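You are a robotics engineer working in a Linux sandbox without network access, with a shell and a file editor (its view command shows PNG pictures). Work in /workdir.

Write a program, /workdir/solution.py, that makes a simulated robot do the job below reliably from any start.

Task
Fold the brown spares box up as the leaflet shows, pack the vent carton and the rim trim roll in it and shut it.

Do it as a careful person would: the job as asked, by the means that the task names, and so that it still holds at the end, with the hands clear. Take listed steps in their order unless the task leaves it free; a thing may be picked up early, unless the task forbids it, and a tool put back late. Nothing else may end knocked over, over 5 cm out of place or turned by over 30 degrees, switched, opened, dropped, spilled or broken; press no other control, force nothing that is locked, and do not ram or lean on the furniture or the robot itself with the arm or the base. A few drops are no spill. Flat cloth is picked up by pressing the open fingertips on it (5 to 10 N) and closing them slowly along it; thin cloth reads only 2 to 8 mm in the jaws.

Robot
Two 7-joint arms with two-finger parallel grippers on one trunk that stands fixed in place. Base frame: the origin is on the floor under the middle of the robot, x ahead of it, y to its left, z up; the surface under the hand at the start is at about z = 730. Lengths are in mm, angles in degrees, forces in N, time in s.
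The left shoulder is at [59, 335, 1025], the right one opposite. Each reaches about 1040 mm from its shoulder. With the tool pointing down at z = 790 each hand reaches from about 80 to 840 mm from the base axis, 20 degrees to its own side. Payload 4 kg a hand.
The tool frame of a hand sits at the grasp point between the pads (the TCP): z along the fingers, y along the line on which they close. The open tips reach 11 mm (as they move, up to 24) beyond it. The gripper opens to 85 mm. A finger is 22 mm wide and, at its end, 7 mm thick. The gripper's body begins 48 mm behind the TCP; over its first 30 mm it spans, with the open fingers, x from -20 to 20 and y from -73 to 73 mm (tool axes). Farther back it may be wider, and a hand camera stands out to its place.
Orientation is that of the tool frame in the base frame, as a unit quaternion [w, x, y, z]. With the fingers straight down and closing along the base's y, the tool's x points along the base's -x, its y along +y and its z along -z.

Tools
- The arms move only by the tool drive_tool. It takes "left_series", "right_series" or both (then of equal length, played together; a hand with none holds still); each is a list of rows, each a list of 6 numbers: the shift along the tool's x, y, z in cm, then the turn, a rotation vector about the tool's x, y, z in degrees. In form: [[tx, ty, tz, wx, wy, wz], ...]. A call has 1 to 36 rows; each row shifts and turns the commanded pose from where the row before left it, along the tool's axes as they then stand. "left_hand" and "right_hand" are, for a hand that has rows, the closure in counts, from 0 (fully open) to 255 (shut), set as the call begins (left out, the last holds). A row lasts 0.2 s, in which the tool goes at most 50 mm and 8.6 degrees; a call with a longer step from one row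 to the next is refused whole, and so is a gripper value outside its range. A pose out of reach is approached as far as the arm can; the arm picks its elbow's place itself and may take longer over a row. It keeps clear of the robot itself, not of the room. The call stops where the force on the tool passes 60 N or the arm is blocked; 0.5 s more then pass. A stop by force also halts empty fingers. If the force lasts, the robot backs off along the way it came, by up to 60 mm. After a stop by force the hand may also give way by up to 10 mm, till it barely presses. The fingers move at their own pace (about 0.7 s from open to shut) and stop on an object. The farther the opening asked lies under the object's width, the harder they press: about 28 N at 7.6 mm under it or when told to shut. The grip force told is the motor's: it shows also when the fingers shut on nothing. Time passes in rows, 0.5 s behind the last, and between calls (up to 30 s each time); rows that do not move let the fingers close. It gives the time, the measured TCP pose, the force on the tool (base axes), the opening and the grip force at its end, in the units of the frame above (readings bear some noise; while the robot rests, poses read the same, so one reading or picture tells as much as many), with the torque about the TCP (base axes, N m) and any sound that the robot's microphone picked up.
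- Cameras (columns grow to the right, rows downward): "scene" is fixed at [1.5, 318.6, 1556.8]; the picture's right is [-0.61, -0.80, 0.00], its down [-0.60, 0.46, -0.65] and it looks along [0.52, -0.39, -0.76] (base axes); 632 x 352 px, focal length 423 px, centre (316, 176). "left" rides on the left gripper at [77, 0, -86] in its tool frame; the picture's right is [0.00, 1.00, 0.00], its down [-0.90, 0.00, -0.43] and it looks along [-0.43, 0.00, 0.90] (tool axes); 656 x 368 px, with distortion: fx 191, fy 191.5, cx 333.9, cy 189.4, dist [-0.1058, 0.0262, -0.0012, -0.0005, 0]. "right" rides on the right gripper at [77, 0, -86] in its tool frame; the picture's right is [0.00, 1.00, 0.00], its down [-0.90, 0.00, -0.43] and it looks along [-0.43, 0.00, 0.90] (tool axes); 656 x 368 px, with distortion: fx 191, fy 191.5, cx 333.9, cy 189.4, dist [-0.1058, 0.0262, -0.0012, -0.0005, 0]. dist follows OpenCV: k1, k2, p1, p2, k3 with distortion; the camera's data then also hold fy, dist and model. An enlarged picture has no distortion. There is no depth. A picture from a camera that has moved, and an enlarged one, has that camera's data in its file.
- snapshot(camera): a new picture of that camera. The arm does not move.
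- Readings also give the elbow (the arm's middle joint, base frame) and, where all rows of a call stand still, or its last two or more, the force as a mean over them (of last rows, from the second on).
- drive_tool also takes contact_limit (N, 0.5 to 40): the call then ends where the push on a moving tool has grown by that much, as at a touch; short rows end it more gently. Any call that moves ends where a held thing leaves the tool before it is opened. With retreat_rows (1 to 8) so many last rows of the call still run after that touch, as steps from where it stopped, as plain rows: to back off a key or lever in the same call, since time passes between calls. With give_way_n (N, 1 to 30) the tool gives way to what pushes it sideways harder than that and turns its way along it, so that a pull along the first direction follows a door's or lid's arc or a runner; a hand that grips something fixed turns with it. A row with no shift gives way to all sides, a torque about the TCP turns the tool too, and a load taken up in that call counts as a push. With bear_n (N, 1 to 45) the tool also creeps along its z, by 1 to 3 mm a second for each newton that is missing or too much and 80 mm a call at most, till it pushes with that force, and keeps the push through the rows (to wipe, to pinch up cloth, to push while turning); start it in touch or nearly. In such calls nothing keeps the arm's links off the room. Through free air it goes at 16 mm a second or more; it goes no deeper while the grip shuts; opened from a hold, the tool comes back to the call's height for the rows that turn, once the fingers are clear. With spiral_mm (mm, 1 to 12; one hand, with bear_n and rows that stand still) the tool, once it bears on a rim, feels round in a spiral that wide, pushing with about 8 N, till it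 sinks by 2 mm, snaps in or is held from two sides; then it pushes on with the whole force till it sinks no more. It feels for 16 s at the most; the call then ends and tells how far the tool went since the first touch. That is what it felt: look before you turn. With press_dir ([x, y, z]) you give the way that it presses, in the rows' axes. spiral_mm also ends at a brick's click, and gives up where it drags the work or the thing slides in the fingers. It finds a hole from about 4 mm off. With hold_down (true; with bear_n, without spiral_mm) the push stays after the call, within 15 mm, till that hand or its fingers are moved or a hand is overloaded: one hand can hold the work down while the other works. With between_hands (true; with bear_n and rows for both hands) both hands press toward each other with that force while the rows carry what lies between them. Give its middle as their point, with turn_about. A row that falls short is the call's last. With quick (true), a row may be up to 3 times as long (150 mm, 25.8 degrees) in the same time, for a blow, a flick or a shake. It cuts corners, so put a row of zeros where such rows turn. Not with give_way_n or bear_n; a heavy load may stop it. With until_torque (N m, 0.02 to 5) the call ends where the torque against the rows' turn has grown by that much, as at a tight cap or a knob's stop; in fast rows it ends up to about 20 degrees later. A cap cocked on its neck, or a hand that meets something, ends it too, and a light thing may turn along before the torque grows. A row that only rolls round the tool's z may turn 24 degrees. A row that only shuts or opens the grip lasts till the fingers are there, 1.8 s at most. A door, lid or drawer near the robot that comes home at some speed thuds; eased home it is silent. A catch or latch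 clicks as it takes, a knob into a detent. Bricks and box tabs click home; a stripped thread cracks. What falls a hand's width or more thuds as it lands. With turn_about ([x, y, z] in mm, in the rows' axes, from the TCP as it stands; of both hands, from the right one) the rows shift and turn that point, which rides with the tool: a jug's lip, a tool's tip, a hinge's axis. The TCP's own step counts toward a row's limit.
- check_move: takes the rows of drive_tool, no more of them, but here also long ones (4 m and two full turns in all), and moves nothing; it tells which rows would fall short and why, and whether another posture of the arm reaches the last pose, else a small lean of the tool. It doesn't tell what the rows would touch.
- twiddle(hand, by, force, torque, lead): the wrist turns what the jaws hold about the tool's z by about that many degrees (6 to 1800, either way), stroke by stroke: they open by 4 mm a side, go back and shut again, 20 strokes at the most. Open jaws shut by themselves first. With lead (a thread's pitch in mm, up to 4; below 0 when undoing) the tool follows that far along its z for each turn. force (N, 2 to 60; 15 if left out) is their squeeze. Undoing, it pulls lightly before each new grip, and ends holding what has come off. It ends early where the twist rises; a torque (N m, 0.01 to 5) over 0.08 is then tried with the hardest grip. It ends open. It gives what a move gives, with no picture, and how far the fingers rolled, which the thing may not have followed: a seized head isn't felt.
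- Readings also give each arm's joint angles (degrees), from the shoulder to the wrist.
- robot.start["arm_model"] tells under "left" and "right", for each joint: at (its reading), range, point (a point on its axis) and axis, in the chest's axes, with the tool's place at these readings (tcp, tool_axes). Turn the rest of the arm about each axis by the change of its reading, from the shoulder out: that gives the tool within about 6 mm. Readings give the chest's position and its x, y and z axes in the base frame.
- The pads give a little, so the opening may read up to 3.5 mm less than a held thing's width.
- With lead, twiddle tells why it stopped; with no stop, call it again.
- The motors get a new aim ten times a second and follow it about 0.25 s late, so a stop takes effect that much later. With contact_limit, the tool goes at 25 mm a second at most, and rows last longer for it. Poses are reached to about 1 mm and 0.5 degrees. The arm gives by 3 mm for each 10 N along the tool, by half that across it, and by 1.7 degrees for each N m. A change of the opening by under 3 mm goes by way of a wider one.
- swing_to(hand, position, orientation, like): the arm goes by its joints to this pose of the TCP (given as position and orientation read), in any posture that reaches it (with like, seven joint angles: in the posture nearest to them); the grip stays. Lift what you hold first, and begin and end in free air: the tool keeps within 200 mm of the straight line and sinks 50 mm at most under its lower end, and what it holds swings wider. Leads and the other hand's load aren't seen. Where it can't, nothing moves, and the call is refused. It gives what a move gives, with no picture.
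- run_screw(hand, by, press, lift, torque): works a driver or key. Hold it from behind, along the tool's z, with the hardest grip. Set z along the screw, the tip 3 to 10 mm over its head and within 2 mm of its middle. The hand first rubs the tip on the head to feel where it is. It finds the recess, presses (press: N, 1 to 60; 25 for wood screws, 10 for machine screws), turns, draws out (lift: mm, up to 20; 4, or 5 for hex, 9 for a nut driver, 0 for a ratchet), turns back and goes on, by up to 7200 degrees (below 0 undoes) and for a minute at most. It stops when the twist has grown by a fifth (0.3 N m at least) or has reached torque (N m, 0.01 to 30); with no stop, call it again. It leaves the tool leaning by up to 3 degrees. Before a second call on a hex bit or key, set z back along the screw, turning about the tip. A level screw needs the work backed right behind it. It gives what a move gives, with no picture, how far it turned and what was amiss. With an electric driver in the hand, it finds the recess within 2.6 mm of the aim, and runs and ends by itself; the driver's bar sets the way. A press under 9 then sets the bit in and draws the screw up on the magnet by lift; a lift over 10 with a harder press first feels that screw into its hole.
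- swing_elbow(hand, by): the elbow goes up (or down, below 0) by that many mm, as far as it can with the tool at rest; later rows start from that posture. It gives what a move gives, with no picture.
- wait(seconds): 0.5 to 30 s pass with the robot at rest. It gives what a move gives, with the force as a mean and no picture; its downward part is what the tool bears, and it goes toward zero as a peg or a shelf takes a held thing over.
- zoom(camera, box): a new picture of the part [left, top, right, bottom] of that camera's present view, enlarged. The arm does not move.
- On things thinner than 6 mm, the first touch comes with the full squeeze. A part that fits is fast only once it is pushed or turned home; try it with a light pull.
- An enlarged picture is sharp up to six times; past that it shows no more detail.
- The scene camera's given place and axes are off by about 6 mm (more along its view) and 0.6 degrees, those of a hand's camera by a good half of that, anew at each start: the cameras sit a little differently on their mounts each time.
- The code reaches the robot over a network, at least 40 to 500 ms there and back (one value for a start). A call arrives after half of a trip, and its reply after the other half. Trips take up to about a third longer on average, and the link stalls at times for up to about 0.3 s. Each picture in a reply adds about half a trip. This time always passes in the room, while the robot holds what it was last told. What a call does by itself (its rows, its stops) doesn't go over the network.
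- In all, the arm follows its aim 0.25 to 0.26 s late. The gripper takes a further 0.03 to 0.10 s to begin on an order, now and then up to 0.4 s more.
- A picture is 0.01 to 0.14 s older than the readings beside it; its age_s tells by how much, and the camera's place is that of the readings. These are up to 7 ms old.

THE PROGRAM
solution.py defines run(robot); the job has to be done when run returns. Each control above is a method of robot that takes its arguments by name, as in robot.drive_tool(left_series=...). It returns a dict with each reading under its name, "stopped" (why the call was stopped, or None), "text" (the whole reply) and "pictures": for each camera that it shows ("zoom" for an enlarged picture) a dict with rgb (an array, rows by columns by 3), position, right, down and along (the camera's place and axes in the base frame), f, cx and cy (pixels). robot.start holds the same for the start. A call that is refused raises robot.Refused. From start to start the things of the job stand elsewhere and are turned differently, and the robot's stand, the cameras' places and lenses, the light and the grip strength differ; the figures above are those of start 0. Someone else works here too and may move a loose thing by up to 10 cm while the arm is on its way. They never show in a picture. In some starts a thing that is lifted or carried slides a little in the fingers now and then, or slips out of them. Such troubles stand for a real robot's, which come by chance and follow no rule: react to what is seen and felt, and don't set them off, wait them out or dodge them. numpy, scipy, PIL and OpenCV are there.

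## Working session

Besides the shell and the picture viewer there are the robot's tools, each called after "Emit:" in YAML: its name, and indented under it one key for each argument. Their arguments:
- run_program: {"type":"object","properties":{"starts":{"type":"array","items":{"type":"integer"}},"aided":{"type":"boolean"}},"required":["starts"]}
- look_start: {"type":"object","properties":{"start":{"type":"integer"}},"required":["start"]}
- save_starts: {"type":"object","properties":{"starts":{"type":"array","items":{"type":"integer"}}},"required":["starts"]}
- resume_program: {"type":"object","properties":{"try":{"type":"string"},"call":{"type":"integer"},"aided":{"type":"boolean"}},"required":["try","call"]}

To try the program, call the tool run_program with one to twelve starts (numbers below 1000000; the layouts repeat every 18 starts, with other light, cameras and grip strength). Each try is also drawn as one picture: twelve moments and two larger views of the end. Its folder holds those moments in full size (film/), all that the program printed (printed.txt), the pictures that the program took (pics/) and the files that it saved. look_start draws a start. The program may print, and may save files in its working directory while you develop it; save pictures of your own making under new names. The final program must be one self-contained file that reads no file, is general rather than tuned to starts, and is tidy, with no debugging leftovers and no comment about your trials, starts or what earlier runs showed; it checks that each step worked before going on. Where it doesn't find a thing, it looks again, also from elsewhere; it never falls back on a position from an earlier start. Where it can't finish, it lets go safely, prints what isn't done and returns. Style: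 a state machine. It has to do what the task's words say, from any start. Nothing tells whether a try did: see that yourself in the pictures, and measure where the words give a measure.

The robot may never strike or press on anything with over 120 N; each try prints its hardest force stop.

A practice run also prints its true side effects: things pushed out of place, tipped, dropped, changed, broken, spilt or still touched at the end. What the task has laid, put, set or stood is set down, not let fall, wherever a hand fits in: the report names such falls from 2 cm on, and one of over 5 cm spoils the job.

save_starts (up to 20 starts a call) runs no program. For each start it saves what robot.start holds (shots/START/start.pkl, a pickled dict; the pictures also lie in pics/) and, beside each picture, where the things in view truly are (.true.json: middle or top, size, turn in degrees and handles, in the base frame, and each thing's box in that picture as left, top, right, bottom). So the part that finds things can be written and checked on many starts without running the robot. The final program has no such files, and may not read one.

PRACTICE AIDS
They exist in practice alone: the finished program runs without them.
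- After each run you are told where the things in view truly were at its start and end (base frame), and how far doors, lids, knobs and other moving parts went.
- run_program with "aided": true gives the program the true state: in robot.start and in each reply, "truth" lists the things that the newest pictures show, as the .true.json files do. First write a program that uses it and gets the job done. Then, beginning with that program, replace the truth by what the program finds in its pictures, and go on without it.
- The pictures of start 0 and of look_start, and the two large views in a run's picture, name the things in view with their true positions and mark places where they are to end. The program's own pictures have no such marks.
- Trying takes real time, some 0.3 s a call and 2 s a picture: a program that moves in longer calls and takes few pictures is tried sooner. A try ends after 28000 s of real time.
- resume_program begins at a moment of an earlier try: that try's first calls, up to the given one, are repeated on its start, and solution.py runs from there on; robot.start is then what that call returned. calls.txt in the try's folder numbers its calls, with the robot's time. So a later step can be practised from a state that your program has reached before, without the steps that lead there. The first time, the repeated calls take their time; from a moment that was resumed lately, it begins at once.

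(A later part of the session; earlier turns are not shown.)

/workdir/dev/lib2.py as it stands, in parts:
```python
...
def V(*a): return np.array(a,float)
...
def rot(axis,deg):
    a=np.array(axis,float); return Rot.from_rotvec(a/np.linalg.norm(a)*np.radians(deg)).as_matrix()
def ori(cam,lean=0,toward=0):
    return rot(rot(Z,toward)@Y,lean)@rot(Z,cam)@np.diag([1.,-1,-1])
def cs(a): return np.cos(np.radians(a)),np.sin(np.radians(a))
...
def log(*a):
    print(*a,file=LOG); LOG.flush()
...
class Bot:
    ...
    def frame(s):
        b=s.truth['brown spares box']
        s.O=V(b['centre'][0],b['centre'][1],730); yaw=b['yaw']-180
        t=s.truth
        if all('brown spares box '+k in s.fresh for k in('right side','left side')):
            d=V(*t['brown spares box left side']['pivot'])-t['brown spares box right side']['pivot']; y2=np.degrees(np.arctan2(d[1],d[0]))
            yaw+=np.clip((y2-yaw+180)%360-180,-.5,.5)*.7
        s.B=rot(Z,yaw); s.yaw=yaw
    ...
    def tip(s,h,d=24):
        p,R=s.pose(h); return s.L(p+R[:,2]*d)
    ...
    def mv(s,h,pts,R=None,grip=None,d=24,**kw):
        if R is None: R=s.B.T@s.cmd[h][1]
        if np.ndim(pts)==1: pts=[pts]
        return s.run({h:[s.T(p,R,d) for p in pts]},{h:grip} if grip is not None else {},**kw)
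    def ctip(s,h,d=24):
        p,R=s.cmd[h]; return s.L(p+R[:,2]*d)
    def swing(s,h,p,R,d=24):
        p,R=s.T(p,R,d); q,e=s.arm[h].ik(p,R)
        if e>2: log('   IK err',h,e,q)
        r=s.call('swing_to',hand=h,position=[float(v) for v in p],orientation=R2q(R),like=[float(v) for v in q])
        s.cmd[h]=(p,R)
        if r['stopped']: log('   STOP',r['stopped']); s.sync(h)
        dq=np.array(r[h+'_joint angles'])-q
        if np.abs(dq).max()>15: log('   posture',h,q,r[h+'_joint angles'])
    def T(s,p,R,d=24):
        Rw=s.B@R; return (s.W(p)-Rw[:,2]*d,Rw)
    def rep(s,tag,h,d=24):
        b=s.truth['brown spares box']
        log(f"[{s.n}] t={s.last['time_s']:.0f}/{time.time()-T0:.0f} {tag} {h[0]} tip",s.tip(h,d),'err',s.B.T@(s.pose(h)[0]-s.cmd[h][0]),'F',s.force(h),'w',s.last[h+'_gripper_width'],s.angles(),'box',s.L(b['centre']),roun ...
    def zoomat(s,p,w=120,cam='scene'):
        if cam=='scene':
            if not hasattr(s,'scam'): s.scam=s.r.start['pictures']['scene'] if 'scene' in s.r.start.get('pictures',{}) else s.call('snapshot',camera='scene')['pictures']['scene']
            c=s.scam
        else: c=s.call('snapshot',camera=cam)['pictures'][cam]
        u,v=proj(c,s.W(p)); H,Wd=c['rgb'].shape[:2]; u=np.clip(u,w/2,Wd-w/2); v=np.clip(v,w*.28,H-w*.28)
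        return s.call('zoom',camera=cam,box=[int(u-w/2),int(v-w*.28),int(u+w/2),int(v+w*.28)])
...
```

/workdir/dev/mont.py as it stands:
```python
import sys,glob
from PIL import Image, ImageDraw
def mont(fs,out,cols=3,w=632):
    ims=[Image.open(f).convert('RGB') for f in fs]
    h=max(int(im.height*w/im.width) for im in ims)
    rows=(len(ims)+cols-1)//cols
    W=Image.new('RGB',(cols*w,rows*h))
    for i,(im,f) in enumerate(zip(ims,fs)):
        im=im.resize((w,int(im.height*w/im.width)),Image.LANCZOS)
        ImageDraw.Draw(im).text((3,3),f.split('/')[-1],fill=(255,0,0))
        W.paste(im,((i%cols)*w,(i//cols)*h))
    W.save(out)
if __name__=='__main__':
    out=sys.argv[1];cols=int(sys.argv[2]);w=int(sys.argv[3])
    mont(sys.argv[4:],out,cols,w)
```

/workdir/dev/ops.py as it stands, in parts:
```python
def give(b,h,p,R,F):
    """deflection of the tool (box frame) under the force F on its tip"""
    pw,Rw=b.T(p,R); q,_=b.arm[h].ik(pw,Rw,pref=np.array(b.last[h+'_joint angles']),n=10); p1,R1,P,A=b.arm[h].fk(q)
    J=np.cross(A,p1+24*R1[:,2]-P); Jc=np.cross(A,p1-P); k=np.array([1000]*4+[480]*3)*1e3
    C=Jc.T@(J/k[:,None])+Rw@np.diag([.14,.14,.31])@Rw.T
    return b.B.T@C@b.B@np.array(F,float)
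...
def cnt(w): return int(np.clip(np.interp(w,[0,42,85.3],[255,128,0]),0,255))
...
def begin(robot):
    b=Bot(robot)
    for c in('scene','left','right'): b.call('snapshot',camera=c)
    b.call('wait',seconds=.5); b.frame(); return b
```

View /workdir/runs/022_start4/pics/231_zoom.png

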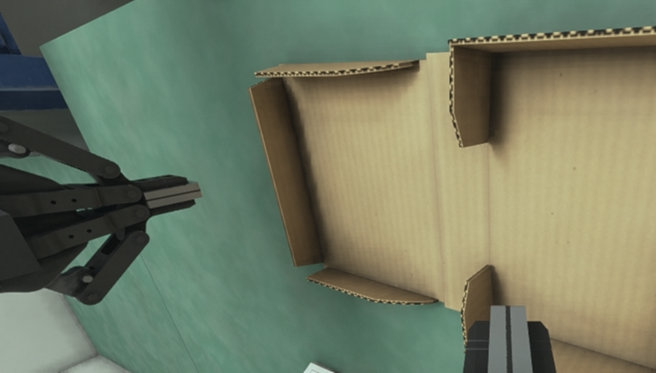

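```bash
cd /workdir; ls pics dev runs/00[1-3]*/pics start0/pics; cat tab.py; python tab.py
```

```text
dev:
fitc.py
geo.py
kin.py
lib0.py
lib1.py
lib2.py
mont.py
ops.py
top.py

pics:

runs/002_start0/pics:
000_left.json
000_left.png
000_right.json
000_right.png
000_scene.json
000_scene.png
001_zoom.json
001_zoom.png
002_zoom.json
002_zoom.png
003_zoom.json
003_zoom.png
004_zoom.json
004_zoom.png
005_zoom.json
005_zoom.png
006_zoom.json
006_zoom.png

runs/003_start0/pics:
000_left.json
000_left.png
000_right.json
000_right.png
000_scene.json
000_scene.png
002_zoom.json
002_zoom.png
003_zoom.json
003_zoom.png
004_zoom.json
004_zoom.png
005_zoom.json
005_zoom.png
006_zoom.json
006_zoom.png
007_zoom.json
007_zoom.png
008_zoom.json
008_zoom.png
009_zoom.json
009_zoom.png
012_right.json
012_right.png
013_zoom.json
013_zoom.png
014_zoom.json
014_zoom.png
015_zoom.json
015_zoom.png
016_zoom.json
016_zoom.png

start0/pics:
000_left.json
000_left.png
000_right.json
000_right.png
000_scene.json
000_scene.png
import json,pickle,numpy as np
for i in range(18):
    T={}
    for c in ['scene','left','right']:
        for t in json.load(open(f'shots/{i}/pics/000_{c}.true.json'))['things']: T[t['name']]=t
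    d=pickle.load(open(f'shots/{i}/start.pkl','rb'))
    b=T['brown spares box']
    print(i,'box',b['centre'],b['size'],b['yaw'],'| carton',T['vent carton']['centre'],T['vent carton']['size'],T['vent carton']['yaw'],'| roll',T['rim trim roll']['centre'],T['rim trim roll']['size'])
    print('    ',d['left_position'],d['right_position'],d['chest position'],d['arm_model']['left']['point'][0],d['arm_model']['right']['point'][0],[k for k in T if not k.startswith('brown')], len(T))
0 box [526.0, -147.0, 731.0] [193.0, 163.0, 3.0] -162.0 | carton [483.0, 134.0, 744.0] [80.0, 48.0, 28.0] -38.0 | roll [363.0, 76.0, 740.0] [56.0, 56.0, 20.0]
     [513.8, 176.6, 1014.3] [498.7, -216.0, 975.7] [-0.1, 0.1, 1024.8] [60.0, 330.0, -128.4] [60.0, -330.0, -128.4] ['vent carton', 'rim trim roll'] 16
1 box [492.0, -99.0, 731.0] [193.0, 163.0, 3.0] -168.0 | carton [487.0, 254.0, 744.0] [80.0, 48.0, 28.0] -104.0 | roll [557.0, 155.0, 740.0] [56.0, 56.0, 20.0]
     [530.0, 334.8, 977.5] [511.7, -182.9, 1017.3] [0.1, 0.1, 1024.8] [60.0, 330.0, -128.4] [60.0, -330.0, -128.4] ['vent carton', 'rim trim roll'] 16
2 box [332.0, -251.0, 731.0] [193.0, 163.0, 3.0] -172.0 | carton [423.0, 69.0, 744.0] [80.0, 48.0, 28.0] -100.0 | roll [508.0, -41.0, 740.0] [56.0, 56.0, 20.0]
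     [538.6, 72.5, 1063.2] [466.9, -418.2, 1051.1] [-0.2, 0.1, 1024.7] [60.0, 330.0, -128.4] [60.0, -330.0, -128.4] ['vent carton', 'rim trim roll', 'spares box leaflet'] 16
3 box [407.0, -40.0, 731.0] [193.0, 163.0, 3.0] 164.0 | carton [268.0, 222.0, 744.0] [80.0, 48.0, 28.0] -85.0 | roll [452.0, 286.0, 740.0] [56.0, 56.0, 20.0]
     [467.8, 276.7, 1042.0] [439.8, -134.0, 1047.3] [0.1, -0.0, 1025.0] [60.0, 330.0, -128.4] [60.0, -330.0, -128.4] ['vent carton', 'rim trim roll', 'spares box leaflet'] 16
4 box [466.0, -7.0, 731.0] [193.0, 163.0, 3.0] 174.0 | carton [385.0, 251.0, 744.0] [80.0, 48.0, 28.0] 99.0 | roll [594.0, 234.0, 740.0] [56.0, 56.0, 20.0]
     [545.2, 309.9, 996.5] [448.6, -101.4, 1061.7] [0.1, 0.2, 1025.0] [60.0, 330.0, -128.4] [60.0, -330.0, -128.4] ['vent carton', 'rim trim roll'] 16
5 box [422.0, -215.0, 731.0] [193.0, 163.0, 3.0] -165.0 | carton [407.0, 72.0, 744.0] [80.0, 48.0, 28.0] 81.0 | roll [270.0, 51.0, 740.0] [56.0, 56.0, 20.0]
     [533.3, 104.5, 1017.4] [484.8, -457.6, 1046.5] [-0.1, -0.2, 1025.0] [60.0, 330.0, -128.4] [60.0, -330.0, -128.4] ['vent carton', 'rim trim roll', 'spares box leaflet'] 16
6 box [477.0, -307.0, 731.0] [193.0, 163.0, 3.0] 35.0 | carton [401.0, 122.0, 744.0] [80.0, 48.0, 28.0] 129.0 | roll [531.0, 2.0, 740.0] [56.0, 56.0, 20.0]
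     [539.1, 69.4, 1061.3] [553.1, -510.0, 968.6] [0.1, -0.1, 1024.8] [60.0, 330.0, -128.4] [60.0, -330.0, -128.4] ['vent carton', 'rim trim roll', 'spares box leaflet'] 16
7 box [531.0, -73.0, 731.0] [193.0, 163.0, 3.0] -168.0 | carton [512.0, 184.0, 744.0] [80.0, 48.0, 28.0] 72.0 | roll [609.0, 172.0, 740.0] [56.0, 56.0, 20.0]
     [536.5, 324.7, 1002.0] [518.3, -163.4, 1005.3] [0.0, -0.1, 1024.8] [60.0, 330.0, -128.4] [60.0, -330.0, -128.4] ['vent carton', 'rim trim roll', 'spares box leaflet'] 16
8 box [406.0, -139.0, 731.0] [193.0, 163.0, 3.0] -164.0 | carton [295.0, 118.0, 744.0] [80.0, 48.0, 28.0] -123.0 | roll [556.0, 107.0, 740.0] [56.0, 56.0, 20.0]
     [497.5, 218.1, 987.0] [505.6, -198.4, 988.1] [-0.1, -0.0, 1024.8] [60.0, 330.0, -128.4] [60.0, -330.0, -128.4] ['vent carton', 'rim trim roll', 'spares box leaflet'] 16
9 box [417.0, -218.0, 731.0] [193.0, 163.0, 3.0] 0.0 | carton [295.0, 208.0, 744.0] [80.0, 48.0, 28.0] -58.0 | roll [468.0, 262.0, 740.0] [56.0, 56.0, 20.0]
     [531.0, 115.4, 970.9] [469.4, -273.7, 1014.9] [-0.1, -0.0, 1024.8] [60.0, 330.0, -128.4] [60.0, -330.0, -128.4] ['vent carton', 'rim trim roll', 'spares box leaflet'] 16
10 box [561.0, -154.0, 731.0] [193.0, 163.0, 3.0] 170.0 | carton [424.0, 91.0, 744.0] [80.0, 48.0, 28.0] -164.0 | roll [709.0, 74.0, 740.0] [56.0, 56.0, 20.0]
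     [526.3, 134.6, 1005.3] [521.2, -332.0, 1008.5] [-0.1, 0.0, 1024.7] [60.0, 330.0, -128.4] [60.0, -330.0, -128.4] ['vent carton', 'rim trim roll'] 16
11 box [594.0, -95.0, 731.0] [193.0, 163.0, 3.0] 157.0 | carton [453.0, 147.0, 744.0] [80.0, 48.0, 28.0] -36.0 | roll [727.0, 183.0, 740.0] [56.0, 56.0, 20.0]
     [497.9, 217.8, 1004.0] [442.2, -125.4, 1044.8] [-0.0, 0.0, 1024.8] [60.0, 330.0, -128.4] [60.0, -330.0, -128.4] ['vent carton', 'rim trim roll'] 16
12 box [549.0, -30.0, 731.0] [193.0, 163.0, 3.0] 173.0 | carton [403.0, 155.0, 744.0] [80.0, 48.0, 28.0] 8.0 | roll [479.0, 242.0, 740.0] [56.0, 56.0, 20.0]
     [474.7, 264.8, 1009.5] [450.4, -92.5, 1058.1] [0.1, 0.1, 1024.7] [60.0, 330.0, -128.4] [60.0, -330.0, -128.4] ['vent carton', 'rim trim roll'] 16
13 box [420.0, -3.0, 731.0] [193.0, 163.0, 3.0] -150.0 | carton [373.0, 298.0, 744.0] [80.0, 48.0, 28.0] -118.0 | roll [576.0, 188.0, 740.0] [56.0, 56.0, 20.0]
     [455.7, 296.4, 1047.6] [375.7, -20.1, 1019.2] [0.1, -0.0, 1024.7] [60.0, 330.0, -128.4] [60.0, -330.0, -128.4] ['vent carton', 'rim trim roll'] 16
14 box [420.0, -48.0, 731.0] [193.0, 163.0, 3.0] -153.0 | carton [434.0, 330.0, 744.0] [80.0, 48.0, 28.0] 114.0 | roll [395.0, 219.0, 740.0] [56.0, 56.0, 20.0]
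     [494.1, 386.1, 985.7] [528.1, -127.1, 1031.9] [-0.2, 0.1, 1024.9] [60.0, 330.0, -128.4] [60.0, -330.0, -128.4] ['vent carton', 'rim trim roll', 'spares box leaflet'] 16
15 box [441.0, -223.0, 731.0] [193.0, 163.0, 3.0] -174.0 | carton [338.0, 181.0, 744.0] [80.0, 48.0, 28.0] -58.0 | roll [475.0, 92.0, 740.0] [56.0, 56.0, 20.0]
     [525.5, 138.8, 989.9] [474.3, -265.9, 1057.7] [-0.1, -0.2, 1024.7] [60.0, 330.0, -128.4] [60.0, -330.0, -128.4] ['vent carton', 'rim trim roll'] 16
16 box [506.0, -81.0, 731.0] [193.0, 163.0, 3.0] 171.0 | carton [434.0, 290.0, 744.0] [80.0, 48.0, 28.0] 63.0 | roll [593.0, 163.0, 740.0] [56.0, 56.0, 20.0]
     [483.5, 248.5, 1003.5] [512.2, -181.9, 1005.2] [-0.1, 0.1, 1024.8] [60.0, 330.0, -128.4] [60.0, -330.0, -128.4] ['vent carton', 'rim trim roll'] 16
17 box [553.0, -139.0, 731.0] [193.0, 163.0, 3.0] -32.0 | carton [411.0, 188.0, 744.0] [80.0, 48.0, 28.0] 5.0 | roll [419.0, 35.0, 740.0] [56.0, 56.0, 20.0]
     [518.7, 162.7, 1019.0] [537.2, -263.4, 998.5] [-0.1, -0.0, 1024.7] [60.0, 330.0, -128.4] [60.0, -330.0, -128.4] ['vent carton', 'rim trim roll'] 16
```

```bash
cd /workdir; python dev/mont.py m1.png 3 1800 runs/003_start0/pics/01[3-6]_zoom.png runs/003_start0/pics/00[2-9]_zoom.png; ls runs/00*/pics | wc -l
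```

```text
127
```

View /workdir/m1.png

```text
read_image /workdir/m1.png failed: ret.returncode=1, ret.stderr=b'convert: the picture is 5400x4092 pixels; each side may be at most 4096\n'
```

```bash
cd /workdir; cat dev/mont.py; python dev/mont.py m1.png 4 400 runs/003_start0/pics/01[3-6]_zoom.png runs/003_start0/pics/00[2-9]_zoom.png
```

```text
import sys,glob
from PIL import Image, ImageDraw
def mont(fs,out,cols=3,w=632):
    ims=[Image.open(f).convert('RGB') for f in fs]
    h=max(int(im.height*w/im.width) for im in ims)
    rows=(len(ims)+cols-1)//cols
    W=Image.new('RGB',(cols*w,rows*h))
    for i,(im,f) in enumerate(zip(ims,fs)):
        im=im.resize((w,int(im.height*w/im.width)),Image.LANCZOS)
        ImageDraw.Draw(im).text((3,3),f.split('/')[-1],fill=(255,0,0))
        W.paste(im,((i%cols)*w,(i//cols)*h))
    W.save(out)
if __name__=='__main__':
    out=sys.argv[1];cols=int(sys.argv[2]);w=int(sys.argv[3])
    mont(sys.argv[4:],out,cols,w)
```

View /workdir/m1.png

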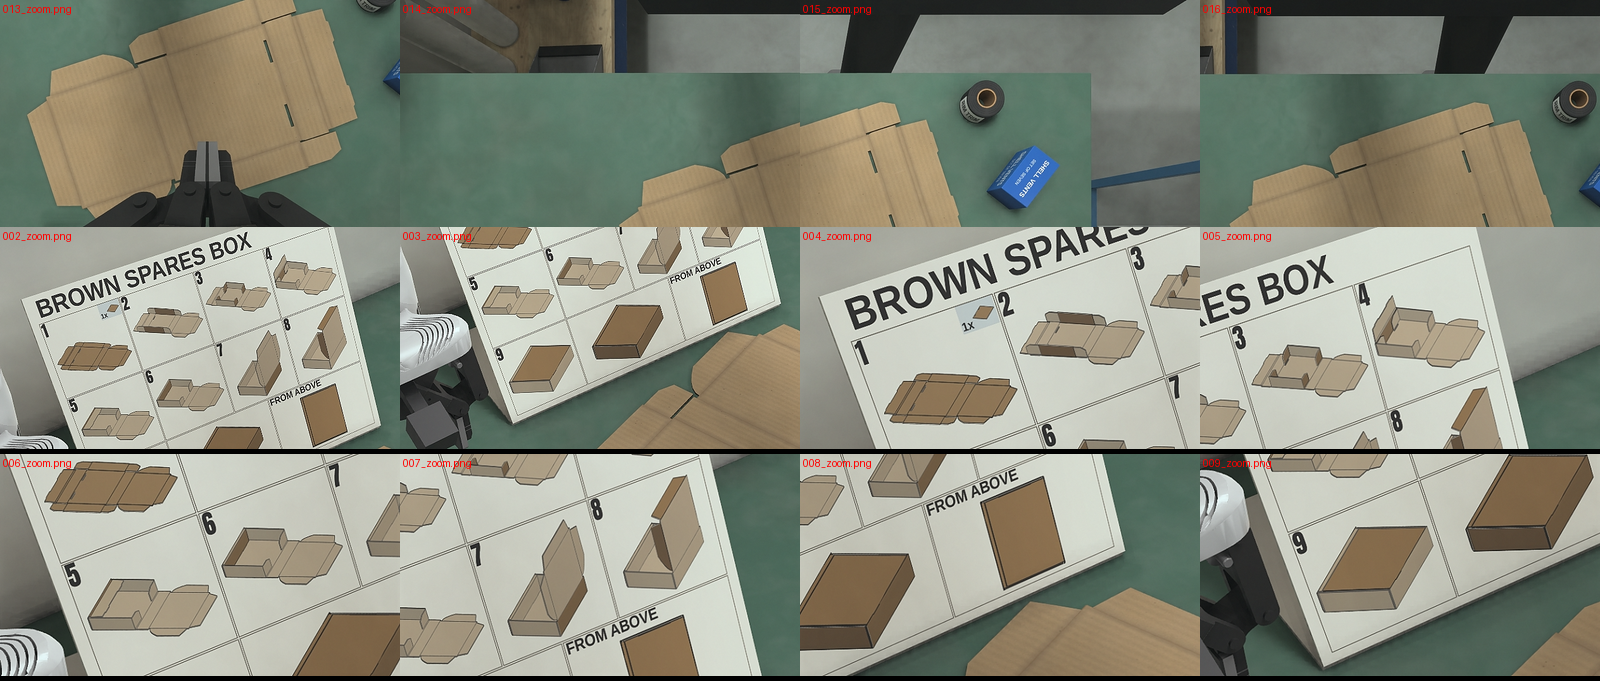

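```bash
cd /workdir; cat >> dev/ops.py <<'E'

def hold_top(b,h='left',x=0,Fz=20):
    R=ori(180,28,90); p=V(x,80,49.7)
    b.mv(h,[p+(0,0,60),p+(0,0,12)],R,grip=255,step=25)
    b.mv(h,[p+(0,0,3),p-give(b,h,p,R,(0,0,Fz))],R,step=7); b.rep('hold',h); b.held=(h,b.tip(h),p,R)
def chain(be,th,r):
    c,s=cs(be); C,S=cs(th)
    return V(0,-81.6-44.8*c-r*C-1.5*S,1.5+44.8*s+r*S-1.5*C)
def lid_lift(b,h='right'):
    R=ori(180); half=6.5
    def P(be,th,dr=0,up=0): return chain(be,th,154.7+dr)+V(0,-half,up)
    C=np.array([give(b,h,P(0,0),R,e) for e in np.eye(3)]).T
    def F(th,fr,ft=2):
        c,s=cs(th); return C@(-Y*(fr*c+ft*s)+Z*(fr*s-ft*c))
    b.mv(h,[P(0,0,8,80),P(0,0,8,10)],R,step=30,grip=255); b.mv(h,P(0,0,8,-1),R,step=6)
    b.mv(h,P(0,0)-C@(-Y*8+Z*3),R,step=6); b.rep('preload',h)
    for ts in[(4,8,12),(16,20,25),(30,35,40),(45,50,55)]:
        b.mv(h,[P(0,t,0,-1-t/10)-F(t,8-t/10) for t in ts],R); b.rep(f'lift {ts[-1]}',h)
E
cat dev/lib2.py dev/ops.py > solution.py; cat >> solution.py <<'E'
def run(robot):
    b=begin(robot)
    b.swing('left',(0,80,130),ori(180,28,90)); b.swing('right',(0,-300,100),ori(180)); b.frame()
    hold_top(b); lid_lift(b); h='right'
    for th in(70,80,90):
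        b.mv(h,chain(th*.4,th,154.7)+V(0,-6.5,-15),ori(180)); b.rep(f'sweep {th}',h)
    b.zoomat((0,-60,60),200)
    for th in range(100,181,10):
        be=45+(th-90)*.5; lean=(th-90)/90*20
        b.mv(h,chain(be,th,135-(th-90)/90*25)+rot(X,lean)@V(0,-6.5,0)*(1 if th<160 else 0),ori(180,lean,270)); b.rep(f'sweep {th}',h)
        if th in(140,160): b.zoomat((0,-20,60),200)
    log('DOWN',b.n)
    b.mv(h,b.ctip(h)+(0,0,-4)); b.rep('press',h)
    b.mv(h,b.ctip(h)+(0,0,-4)); b.rep('press',h)
    b.zoomat((0,-20,60),200)
    for dz in(12,10,20,40): b.mv(h,b.ctip(h)+(0,0,dz)); b.rep('up',h)
    b.zoomat((0,-20,60),200)
E
```

```text
(no output)
```

Emit:
resume_program:
  try: "022_start4"
  call: 190
  aided: true

```text
start 4: the program ran to its end; ended at 485 s after 39 calls; force stops 0; side effects: spares box front is still touched; spares box roll is still touched; picture: runs/023_start4/film.png
truly, at the start (base frame, mm): brown spares box middle [466.0, -7.0, 731.0], turned 174.0 degrees; vent carton middle [385.0, 251.0, 744.0], turned 99.0 degrees; brown spares box inside top [466.0, -9.0, 733.0], turned 174.0 degrees; rim trim roll middle [594.0, 234.0, 740.0], turned 11.0 degrees; brown spares box inner wall middle [482.0, 147.0, 731.0], turned to 0.0 degrees (shut 90.0, open 0.0); brown spares box back wall middle [456.0, -111.0, 731.0], turned to -0.0 degrees (shut 90.0, open 0.0); brown spares box wall top middle [479.0, 122.0, 731.0], turned to -0.0 degrees (shut 90.0, open 0.0); brown spares box front wall middle [477.0, 96.0, 731.0], turned to -0.0 degrees (shut 90.0, open 0.0); brown spares box lid middle [446.0, -210.0, 731.0], turned to 0.0 degrees (shut 90.0, open 0.0); brown spares box right back ear middle [337.0, -98.0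, 731.0], turned to 0.0 degrees (shut 90.0, open 0.0); brown spares box left front ear middle [595.0, 87.0, 731.0], turned to -0.0 degrees (shut 90.0, open 0.0); brown spares box left back ear middle [574.0, -123.0, 731.0], turned to 0.0 degrees (shut 90.0, open 0.0); brown spares box right side middle [348.0, 5.0, 731.0], turned to 0.0 degrees (shut 90.0, open 0.0); brown spares box right lid wing middle [337.0, -201.0, 731.0], turned to 0.0 degrees (shut 90.0, open 0.0); brown spares box left side middle [585.0, -19.0, 731.0], turned to 0.0 degrees (shut 90.0, open 0.0); brown spares box left lid wing middle [554.0, -224.0, 731.0], turned to 0.0 degrees (shut 90.0, open 0.0)
truly, at the end (base frame, mm): brown spares box middle [459.0, -3.0, 731.0], turned 174.0 degrees; vent carton middle [385.0, 251.0, 744.0], turned 99.0 degrees; brown spares box inside top [459.0, -5.0, 733.0], turned 174.0 degrees; rim trim roll middle [594.0, 234.0, 740.0], turned 11.0 degrees; brown spares box wall top middle [466.0, 74.0, 777.0], turned to 85.5 degrees (shut 90.0, open 0.0); brown spares box front wall middle [467.0, 78.0, 754.0], turned to 90.3 degrees (shut 90.0, open 0.0); brown spares box inner wall middle [466.0, 71.0, 755.0], turned to 93.6 degrees (shut 90.0, open 0.0); brown spares box right front ear middle [398.0, 81.0, 754.0], turned to 90.5 degrees (shut 90.0, open 0.0); brown spares box right side middle [362.0, 6.0, 754.0], turned to 89.0 degrees (shut 90.0, open 0.0); brown spares box left side middle [555.0, -13.0, 754.0], turned to 89.0 degrees (shut 90.0, open 0.0); brown spares box right back ear middle [380.0, -75.0, 754.0], turned to 86.9 degrees (shut 90.0, open 0.0); brown spares box left back ear middle [522.0, -89.0, 754.0], turned to 87.2 degrees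 (shut 90.0, open 0.0); brown spares box back wall middle [448.0, -107.0, 731.0], turned to -0.0 degrees (shut 90.0, open 0.0); brown spares box lid middle [439.0, -206.0, 731.0], turned to -0.0 degrees (shut 90.0, open 0.0); brown spares box right lid wing middle [350.0, -200.0, 748.0], turned to 101.5 degrees (shut 90.0, open 0.0); brown spares box left lid wing middle [527.0, -217.0, 748.0], turned to 101.4 degrees (shut 90.0, open 0.0)
truly, parts that move: brown spares box inner wall turns from 90 (shut) to 0 (open) degrees: 0 at the start, 0 to 93.6 on the way, 93.6 at the end; brown spares box back wall turns from 90 (shut) to 0 (open) degrees: -0 at the start, -0.2 to -0 on the way, -0 at the end; brown spares box wall top turns from 90 (shut) to 0 (open) degrees: -0 at the start, -0 to 85.5 on the way, 85.5 at the end; brown spares box front wall turns from 90 (shut) to 0 (open) degrees: -0 at the start, -0 to 90.4 on the way, 90.3 at the end; brown spares box lid turns from 90 (shut) to 0 (open) degrees: 0 at the start, 0 to 0.2 on the way, -0 at the end; brown spares box right back ear turns from 90 (shut) to 0 (open) degrees: 0 at the start, 0 to 87 on the way, 86.9 at the end; brown spares box left front ear turns from 90 (shut) to 0 (open) degrees: -0 at the start, -0 to -0 on the way, -0 at the end; brown spares box left back ear turns from 90 (shut) to 0 (open) degrees: 0 at the start, 0 to 87.3 on the way, 87.2 at the end
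```

```bash
cd /workdir; d=$(ls -d runs/*|tail -1); cat $d/log.txt; ls $d/pics
```

```text
[8] t=455/132 hold l tip [-1.  80.9 47. ] err [ 2.2 -0.8  7.6] F [-1.2  1.  15.6] w 0.0 NS=89 FS=89 NBE=87 FBE=87 FW=89 WT=86 IW=94 NW=102 FWg=101 FL=103 box [0. 0. 2.] -0.3 0
[11] t=459/138 preload r tip [  -0.4 -289.5   -0.1] err [-0.4 -7.   0.9] F [-0.4 -9.8  4.6] w 0.0 NS=89 FS=89 NBE=87 FBE=87 FW=89 WT=86 IW=94 NW=102 FWg=101 FL=118 box [0. 0. 2.] -0.3 0
[12] t=460/140 lift 12 r tip [   0.1 -280.1   31.3] err [-0.4 -0.4  0.7] F [-1.1 -0.2  0.5] w 0.0 NS=89 FS=89 NBE=87 FBE=87 FW=90 WT=86 IW=94 NW=102 FWg=101 FL=106 box [0.9 1.1 1. ] -0.3 0
[13] t=462/142 lift 25 r tip [  -0.9 -269.7   63. ] err [-1.2  0.1  0.9] F [-0.2 -0.2 -0.3] w 0.0 NS=89 FS=89 NBE=87 FBE=87 FW=90 WT=86 IW=94 NW=102 FWg=101 FL=103 box [0.9 1.1 1. ] -0.3 0
[14] t=463/144 lift 40 r tip [  -0.7 -250.3   94.7] err [-0.8 -0.8  0.2] F [-0.4  0.1  0.4] w 0.0 NS=89 FS=89 NBE=87 FBE=87 FW=90 WT=86 IW=94 NW=102 FWg=101 FL=103 box [0.9 1.1 1. ] -0.3 0
[15] t=465/146 lift 55 r tip [  -0.9 -221.5  121.7] err [-1.  -0.7  1.1] F [0.  0.  0.2] w 0.0 NS=89 FS=89 NBE=87 FBE=87 FW=90 WT=86 IW=94 NW=102 FWg=101 FL=103 box [0.9 1.1 1. ] -0.3 0
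[16] t=466/149 sweep 70 r tip [  -0.  -181.3  154. ] err [-0.1  0.7  1.6] F [-0.6 -0.1  0.3] w 0.0 NS=89 FS=89 NBE=87 FBE=87 FW=90 WT=86 IW=94 NW=102 FWg=101 FL=103 box [0.9 1.1 1. ] -0.3 0
[17] t=467/150 sweep 80 r tip [  -0.1 -154.6  162.7] err [-0.2 -0.1  0.4] F [-0.8  0.5  0.5] w 0.0 NS=89 FS=89 NBE=87 FBE=87 FW=90 WT=86 IW=94 NW=102 FWg=101 FL=103 box [0.9 1.1 1. ] -0.3 0
[18] t=468/152 sweep 90 r tip [  -0.2 -125.8  168.3] err [-0.2  0.1  0.8] F [ 0.1 -0.7 -1.2] w 0.0 NS=89 FS=89 NBE=87 FBE=87 FW=90 WT=86 IW=94 NW=102 FWg=101 FL=103 box [0.9 1.1 1. ] -0.3 0
[21] t=469/156 sweep 100 r tip [ -0.3 -95.5 165.7] err [-0.2 -0.  -0.3] F [-0.9 -0.3  0.7] w 0.0 NS=89 FS=89 NBE=87 FBE=87 FW=90 WT=86 IW=94 NW=102 FWg=101 FL=103 box [0.9 1.1 1. ] -0.3 0
[22] t=470/158 sweep 110 r tip [ -0.1 -70.4 159.1] err [-0.1  0.5 -0.8] F [-0.2  0.3  0.2] w 0.0 NS=89 FS=89 NBE=87 FBE=87 FW=90 WT=86 IW=94 NW=102 FWg=101 FL=103 box [0.9 1.1 1. ] -0.3 0
[23] t=471/159 sweep 120 r tip [ -0.2 -48.1 148.7] err [-0.1  0.4 -1.3] F [-0.5  0.7 -0.4] w 0.0 NS=89 FS=89 NBE=87 FBE=87 FW=90 WT=86 IW=94 NW=102 FWg=101 FL=103 box [0.9 1.1 1. ] -0.3 0
[24] t=472/161 sweep 130 r tip [  0.4 -29.3 136.6] err [ 0.4 -0.7 -0.4] F [ 0.3  0.8 -0.2] w 0.0 NS=89 FS=89 NBE=87 FBE=87 FW=90 WT=86 IW=94 NW=102 FWg=101 FL=103 box [0.9 1.1 1. ] -0.3 0
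[25] t=473/162 sweep 140 r tip [ -0.2 -11.5 120.4] err [-0.1  0.  -0.9] F [0.1 0.4 0.5] w 0.0 NS=89 FS=89 NBE=87 FBE=87 FW=90 WT=86 IW=94 NW=102 FWg=101 FL=103 box [0.9 1.1 1. ] -0.3 0
[27] t=474/165 sweep 150 r tip [ -0.6   1.7 104. ] err [-0.5 -0.4  0.3] F [1.  0.4 0.8] w 0.0 NS=89 FS=89 NBE=87 FBE=87 FW=90 WT=86 IW=94 NW=102 FWg=101 FL=103 box [0.9 1.1 1. ] -0.3 0
[28] t=475/167 sweep 160 r tip [-1.4 17.1 86.1] err [-1.4 -1.4 -0.4] F [ 0.5 -0.1  0.1] w 0.0 NS=89 FS=89 NBE=87 FBE=87 FW=90 WT=86 IW=94 NW=102 FWg=101 FL=103 box [0.9 1.1 1. ] -0.3 0
[30] t=477/170 sweep 170 r tip [-1.6 24.8 68.1] err [-1.5 -0.4  1. ] F [-0.7 -0.6 -0.1] w 0.0 NS=89 FS=89 NBE=87 FBE=87 FW=90 WT=86 IW=94 NW=102 FWg=101 FL=103 box [0.9 1.1 1. ] -0.3 0
[31] t=478/171 sweep 180 r tip [-1.8 28.  49.8] err [-1.8 -0.4  2. ] F [ 0.   0.6 -0.5] w 0.0 NS=89 FS=89 NBE=87 FBE=87 FW=90 WT=86 IW=94 NW=102 FWg=101 FL=103 box [0.9 1.1 1. ] -0.3 0
DOWN 31
[32] t=479/172 press r tip [-1.2 28.3 45.1] err [-1.2 -0.   1.3] F [-0.1 -0.5  0. ] w 0.0 NS=89 FS=89 NBE=87 FBE=87 FW=90 WT=86 IW=94 NW=102 FWg=101 FL=103 box [0.9 1.1 1. ] -0.3 0
[33] t=480/173 press r tip [-0.2 27.3 41.6] err [-0.2 -1.   1.8] F [-0.4  0.7 -0.6] w 0.0 NS=89 FS=89 NBE=87 FBE=87 FW=90 WT=86 IW=94 NW=102 FWg=101 FL=103 box [0.9 1.1 1. ] -0.3 0
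[35] t=481/176 up r tip [-0.5 27.3 53.4] err [-0.6 -1.1  1.6] F [-0.9  0.3 -0.2] w 0.0 NS=89 FS=89 NBE=87 FBE=87 FW=90 WT=86 IW=94 NW=102 FWg=101 FL=103 box [0.9 1.1 1. ] -0.3 0
[36] t=482/178 up r tip [-0.9 27.6 63.6] err [-0.9 -0.7  1.8] F [ 0.3 -0.1 -0.2] w 0.0 NS=89 FS=89 NBE=87 FBE=87 FW=90 WT=86 IW=94 NW=102 FWg=101 FL=103 box [0.9 1.1 1. ] -0.3 0
[37] t=483/180 up r tip [-0.3 27.3 82.9] err [-0.3 -1.   1.1] F [-0.5  0.1  0.2] w 0.0 NS=89 FS=89 NBE=87 FBE=87 FW=90 WT=86 IW=94 NW=102 FWg=101 FL=103 box [0.9 1.1 1. ] -0.3 0
[38] t=484/181 up r tip [ -0.4  27.5 121.9] err [-0.4 -0.8  0.1] F [ 0.5  0.9 -0.5] w 0.0 NS=89 FS=89 NBE=87 FBE=87 FW=90 WT=86 IW=94 NW=102 FWg=101 FL=103 box [0.9 1.1 1. ] -0.3 0
233_zoom.json
233_zoom.png
234_scene.json
234_scene.png
235_left.json
235_left.png
236_right.json
236_right.png
253_scene.json
253_scene.png
254_zoom.json
254_zoom.png
260_zoom.json
260_zoom.png
263_zoom.json
263_zoom.png
268_zoom.json
268_zoom.png
273_zoom.json
273_zoom.png
```

```bash
cd /workdir; cat >> dev/ops.py <<'E'
def lid_pinch(b,h='right',top=70,tilt=.6):
    R=ori(180)
    b.mv(h,[(0,-277,80),(0,-277,14)],R,grip=cnt(30),step=30); b.mv(h,(0,-279,16),R,grip=255); b.mv(h,(0,-279,16),R); b.rep('pinch',h)
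    for ts in np.array_split(np.arange(5,top+1,5),4):
        way=[]
        for t in ts:
            R=ori(180,t*tilt,90); way.append(b.T(chain(t*.5,t,153.2)+V(0,0,0)-R[:,2]*14.5+1.5*V(0,*cs(t)[::-1]),R))
        b.run({h:way}); b.rep(f'lift {t}',h)
E
cat dev/lib2.py dev/ops.py > solution.py; cat >> solution.py <<'E'
def run(robot):
    b=begin(robot)
    b.swing('left',(0,80,130),ori(180,28,90)); b.swing('right',(0,-300,100),ori(180)); b.frame()
    hold_top(b); h='right'; lid_pinch(b,top=70,tilt=.5)
    b.mv(h,b.ctip(h),grip=cnt(40)); b.mv(h,b.ctip(h)+(0,0,0)); b.rep('open',h)
    b.mv(h,b.ctip(h)+(0,0,50)); b.rep('free',h); log('FREE',b.n)
    b.zoomat((0,-100,60),200)
    b.mv(h,[(0,-300,230),(0,-300,70)],ori(180),grip=255)
    for th in(35,50,70,80,90):
        b.mv(h,chain(th*.5,th,154.7)+V(0,-6.5,-15),ori(180)); b.rep(f'sweep {th}',h)
    b.zoomat((0,-60,60),200)
    for th in range(100,181,10):
        be=45+(th-90)*.5; lean=(th-90)/90*20
        b.mv(h,chain(be,th,135-(th-90)/90*25)+rot(X,lean)@V(0,-6.5,0)*(1 if th<160 else 0),ori(180,lean,270)); b.rep(f'sweep {th}',h)
        if th in(140,160): b.zoomat((0,-20,60),200)
    log('DOWN',b.n)
    b.mv(h,b.ctip(h)+(0,0,-4)); b.rep('press',h)
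    b.mv(h,b.ctip(h)+(0,0,-4)); b.rep('press',h)
    b.zoomat((0,-20,60),200)
    for dz in(12,10,20,40): b.mv(h,b.ctip(h)+(0,0,dz)); b.rep('up',h)
    b.zoomat((0,-20,60),200)
E
```

```text
(no output)
```

Emit:
resume_program:
  try: "022_start4"
  call: 190
  aided: true

```text
start 4: the program ran to its end; ended at 494 s after 46 calls; force stops 0; side effects: spares box front is still touched; spares box roll is still touched; picture: runs/024_start4/film.png
truly, at the start (base frame, mm): brown spares box middle [466.0, -7.0, 731.0], turned 174.0 degrees; vent carton middle [385.0, 251.0, 744.0], turned 99.0 degrees; brown spares box inside top [466.0, -9.0, 733.0], turned 174.0 degrees; rim trim roll middle [594.0, 234.0, 740.0], turned 11.0 degrees; brown spares box inner wall middle [482.0, 147.0, 731.0], turned to 0.0 degrees (shut 90.0, open 0.0); brown spares box back wall middle [456.0, -111.0, 731.0], turned to -0.0 degrees (shut 90.0, open 0.0); brown spares box wall top middle [479.0, 122.0, 731.0], turned to -0.0 degrees (shut 90.0, open 0.0); brown spares box front wall middle [477.0, 96.0, 731.0], turned to -0.0 degrees (shut 90.0, open 0.0); brown spares box lid middle [446.0, -210.0, 731.0], turned to 0.0 degrees (shut 90.0, open 0.0); brown spares box right back ear middle [337.0, -98.0, 731.0], turned to 0.0 degrees (shut 90.0, open 0.0); brown spares box left front ear middle [595.0, 87.0, 731.0], turned to -0.0 degrees (shut 90.0, open 0.0); brown spares box left back ear middle [574.0, -123.0, 731.0], turned to 0.0 degrees (shut 90.0, open 0.0); brown spares box right side middle [348.0, 5.0, 731.0], turned to 0.0 degrees (shut 90.0, open 0.0); brown spares box right lid wing middle [337.0, -201.0, 731.0], turned to 0.0 degrees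 (shut 90.0, open 0.0); brown spares box left side middle [585.0, -19.0, 731.0], turned to 0.0 degrees (shut 90.0, open 0.0); brown spares box left lid wing middle [554.0, -224.0, 731.0], turned to 0.0 degrees (shut 90.0, open 0.0)
truly, at the end (base frame, mm): brown spares box middle [458.0, -4.0, 731.0], turned 174.0 degrees; vent carton middle [385.0, 251.0, 744.0], turned 99.0 degrees; brown spares box inside top [458.0, -6.0, 733.0], turned 174.0 degrees; rim trim roll middle [594.0, 234.0, 740.0], turned 11.0 degrees; brown spares box wall top middle [466.0, 74.0, 777.0], turned to 85.6 degrees (shut 90.0, open 0.0); brown spares box front wall middle [467.0, 77.0, 754.0], turned to 89.4 degrees (shut 90.0, open 0.0); brown spares box inner wall middle [466.0, 70.0, 755.0], turned to 93.5 degrees (shut 90.0, open 0.0); brown spares box right front ear middle [398.0, 81.0, 755.0], turned to 89.6 degrees (shut 90.0, open 0.0); brown spares box right side middle [362.0, 6.0, 754.0], turned to 88.9 degrees (shut 90.0, open 0.0); brown spares box left side middle [555.0, -14.0, 754.0], turned to 88.9 degrees (shut 90.0, open 0.0); brown spares box right back ear middle [379.0, -76.0, 754.0], turned to 86.9 degrees (shut 90.0, open 0.0); brown spares box left back ear middle [522.0, -90.0, 754.0], turned to 87.2 degrees (shut 90.0, open 0.0); brown spares box back wall middle [448.0, -107.0, 737.0], turned to 15.0 degrees (shut 90.0, open 0.0); brown spares box lid middle [438.0, -202.0, 766.0], turned to 2.3 degrees (shut 90.0, open 0.0); brown spares box right lid wing middle [350.0, -190.0, 783.0], turned to 101.5 degrees (shut 90.0, open 0.0); brown spares box left lid wing middle [527.0, -208.0, 783.0], turned to 101.3 degrees (shut 90.0, open 0.0)
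truly, parts that move: brown spares box inner wall turns from 90 (shut) to 0 (open) degrees: 0 at the start, 0 to 93.6 on the way, 93.5 at the end; brown spares box back wall turns from 90 (shut) to 0 (open) degrees: -0 at the start, -0.2 to 48.6 on the way, 15 at the end; brown spares box wall top turns from 90 (shut) to 0 (open) degrees: -0 at the start, -0 to 85.6 on the way, 85.6 at the end; brown spares box front wall turns from 90 (shut) to 0 (open) degrees: -0 at the start, -0 to 89.7 on the way, 89.4 at the end; brown spares box lid turns from 90 (shut) to 0 (open) degrees: 0 at the start, 0 to 17.6 on the way, 2.3 at the end; brown spares box right back ear turns from 90 (shut) to 0 (open) degrees: 0 at the start, 0 to 86.9 on the way, 86.9 at the end; brown spares box left front ear turns from 90 (shut) to 0 (open) degrees: -0 at the start, -0 to -0 on the way, -0 at the end; brown spares box left back ear turns from 90 (shut) to 0 (open) degrees: 0 at the start, 0 to 87.2 on the way, 87.2 at the end
```

```bash
cd /workdir; d=$(ls -d runs/*|tail -1); sed 's/NS=89 FS=89 //; s/WT=86 IW=94//' $d/log.txt; python dev/mont.py m1.png 3 500 $d/pics/*zoom.png
```

```text
[8] t=455/21 hold l tip [-1.3 80.9 47. ] err [ 1.9 -0.7  7.6] F [-0.5  2.  16.3] w 0.1 NBE=87 FBE=87 FW=89  NW=102 FWg=101 FL=103 box [0. 0. 2.] -0.3 0
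[11] t=459/27 pinch r tip [   0.1 -279.6   15.3] err [ 0.  -0.6 -0.7] F [ 0.1 -1.4  0. ] w 3.1 NBE=87 FBE=87 FW=89  NW=102 FWg=101 FL=90 box [0. 0. 2.] -0.3 0
[12] t=460/30 lift 20 r tip [  -0.5 -268.    76.6] err [-0.4 -0.6  0.6] F [ 0.8 -3.7  0.2] w 3.0 NBE=87 FBE=87 FW=90  BW=9 LID=8 NW=102 FWg=101 FL=82 box [0. 0. 3.] -0.3 1
[13] t=462/33 lift 40 r tip [  -1.  -236.4  130.2] err [-0.8 -0.2  1.2] F [-0.5 -3.3  0.4] w 3.0 NBE=87 FBE=87 FW=89  BW=24 LID=15 NW=102 FWg=101 FL=71 box [0. 0. 2.] -0.3 0
[14] t=463/35 lift 55 r tip [  -1.1 -204.8  161.7] err [-0.9 -2.2  1.1] F [ 1.6 -3.7  0.7] w 3.0 NBE=87 FBE=87 FW=89  BW=37 LID=15 NW=102 FWg=101 FL=66 box [0. 0. 1.] -0.3 0
[15] t=465/37 lift 70 r tip [  -1. -165.  186.] err [-0.8 -2.3  2.8] F [ 0.9 -3.5  6.4] w 3.1 NBE=87 FBE=87 FW=89  BW=49 LID=18 NW=102 FWg=101 FL=60 box [0. 0. 1.] -0.3 0
[17] t=468/41 open r tip [  -1.3 -165.1  186.6] err [-1.1 -2.4  3.3] F [ 0.3  0.1 -0.1] w 40.9 NBE=87 FBE=87 FW=89  BW=13 LID=1 NW=102 FWg=101 FL=83 box [0. 0. 1.] -0.3 0
[18] t=469/42 free r tip [  -0.8 -161.8  235.1] err [-0.8  0.5  2.1] F [-0.3  0.3 -0.4] w 40.9 NBE=87 FBE=87 FW=89  BW=13 LID=1 NW=102 FWg=101 FL=83 box [0. 0. 1.] -0.3 0
FREE 18
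[22] t=473/50 sweep 35 r tip [  -0.2 -259.1   89.3] err [-0.2 -0.6  1.8] F [ 0.2  0.  -0.1] w 0.2 NBE=87 FBE=87 FW=89  BW=15 LID=2 NW=102 FWg=101 FL=104 box [0. 0. 1.] -0.3 0
[23] t=474/51 sweep 50 r tip [  -1.5 -229.5  124.2] err [-1.5 -0.1  1.2] F [ 0.7 -0.1  0.5] w 0.2 NBE=87 FBE=87 FW=89  BW=15 LID=2 NW=102 FWg=101 FL=103 box [0. 0. 1.] -0.3 0
[24] t=476/53 sweep 70 r tip [   1.5 -180.3  158.4] err [ 1.5 -1.1  1.3] F [-0.4 -0.5  0.1] w 0.2 NBE=87 FBE=87 FW=89  BW=15 LID=2 NW=102 FWg=101 FL=103 box [0. 0. 1.] -0.3 0
[25] t=476/54 sweep 80 r tip [  -0.3 -151.9  167.5] err [-0.3 -1.   0.1] F [ 0.  -0.2 -0.1] w 0.2 NBE=87 FBE=87 FW=89  BW=15 LID=2 NW=102 FWg=101 FL=103 box [0. 0. 1.] -0.3 0
[26] t=478/55 sweep 90 r tip [   0.2 -122.   174.1] err [ 0.2 -0.6  1.2] F [ 0.2  0.6 -0.7] w 0.2 NBE=87 FBE=87 FW=89  BW=15 LID=2 NW=102 FWg=101 FL=103 box [0. 0. 1.] -0.3 0
[28] t=479/58 sweep 100 r tip [ -0.8 -95.8 166.9] err [-0.7 -0.3  0.9] F [0.1 0.1 0.5] w 0.2 NBE=87 FBE=87 FW=89  BW=15 LID=2 NW=102 FWg=101 FL=103 box [0. 0. 1.] -0.3 0
[29] t=480/59 sweep 110 r tip [ -0.8 -71.7 160.5] err [-0.9 -0.7  0.6] F [ 0.2  0.6 -0.5] w 0.2 NBE=87 FBE=87 FW=89  BW=15 LID=2 NW=102 FWg=101 FL=103 box [0. 0. 1.] -0.3 0
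[30] t=481/61 sweep 120 r tip [ -1.4 -49.1 152.1] err [-1.4 -0.7  2.1] F [-0.1  0.3 -0.1] w 0.2 NBE=87 FBE=87 FW=89  BW=15 LID=2 NW=102 FWg=101 FL=103 box [0. 0. 1.] -0.3 0
[31] t=482/62 sweep 130 r tip [ -1.1 -28.3 138.8] err [-1.2  0.2  1.8] F [ 0.2  0.3 -0.1] w 0.2 NBE=87 FBE=87 FW=89  BW=15 LID=2 NW=102 FWg=101 FL=103 box [0. 0. 1.] -0.3 0
[32] t=482/63 sweep 140 r tip [ -0.5 -11.8 122.9] err [-0.5 -0.2  1.6] F [0.5 0.  0. ] w 0.2 NBE=87 FBE=87 FW=89  BW=15 LID=2 NW=102 FWg=101 FL=103 box [0. 0. 1.] -0.3 0
[34] t=484/66 sweep 150 r tip [ -0.3   1.4 106.9] err [-0.3 -0.8  3.2] F [ 0.9 -0.6  0.1] w 0.2 NBE=87 FBE=87 FW=89  BW=15 LID=2 NW=102 FWg=101 FL=103 box [0. 0. 1.] -0.3 0
[35] t=485/67 sweep 160 r tip [-1.7 17.8 89. ] err [-1.7 -0.8  2.4] F [-0.5 -0.  -0.2] w 0.2 NBE=87 FBE=87 FW=89  BW=15 LID=2 NW=102 FWg=101 FL=103 box [0. 0. 1.] -0.3 0
[37] t=486/70 sweep 170 r tip [-0.6 24.9 68.9] err [-0.6 -0.3  1.8] F [-0.9  0.9  0.8] w 0.2 NBE=87 FBE=87 FW=89  BW=15 LID=2 NW=102 FWg=101 FL=103 box [0. 0. 1.] -0.3 0
[38] t=487/71 sweep 180 r tip [-0.3 27.8 48.5] err [-0.3 -0.5  0.7] F [-0.   0.5  0.3] w 0.2 NBE=87 FBE=87 FW=89  BW=15 LID=2 NW=102 FWg=101 FL=103 box [0. 0. 1.] -0.3 0
DOWN 38
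[39] t=488/72 press r tip [ 0.2 27.8 44.7] err [ 0.2 -0.6  0.9] F [ 1.2  0.3 -0.2] w 0.2 NBE=87 FBE=87 FW=89  BW=15 LID=2 NW=102 FWg=101 FL=103 box [0. 0. 1.] -0.3 0
[40] t=489/73 press r tip [-0.5 28.2 39.8] err [-0.5 -0.1  0. ] F [-0.3 -0.5  0.5] w 0.2 NBE=87 FBE=87 FW=89  BW=15 LID=2 NW=102 FWg=101 FL=103 box [0. 0. 1.] -0.3 0
[42] t=490/76 up r tip [ 0.1 27.6 52. ] err [ 0.1 -0.7  0.2] F [ 1.  -0.1 -0.2] w 0.2 NBE=87 FBE=87 FW=89  BW=15 LID=2 NW=102 FWg=101 FL=103 box [0. 0. 1.] -0.3 0
[43] t=491/77 up r tip [ 0.4 27.3 62.5] err [ 0.4 -1.1  0.7] F [-0.1 -0.1  0. ] w 0.2 NBE=87 FBE=87 FW=89  BW=15 LID=2 NW=102 FWg=101 FL=103 box [0. 0. 1.] -0.3 0
[44] t=492/79 up r tip [-1.4 27.9 81.5] err [-1.5 -0.4 -0.3] F [ 0.4  0.3 -0.4] w 0.2 NBE=87 FBE=87 FW=89  BW=15 LID=2 NW=102 FWg=101 FL=103 box [0. 0. 1.] -0.3 0
[45] t=493/80 up r tip [ -0.8  28.6 121.5] err [-0.8  0.2 -0.3] F [ 1.2  0.6 -0.2] w 0.2 NBE=87 FBE=87 FW=89  BW=15 LID=2 NW=102 FWg=101 FL=103 box [0. 0. 1.] -0.3 0
```

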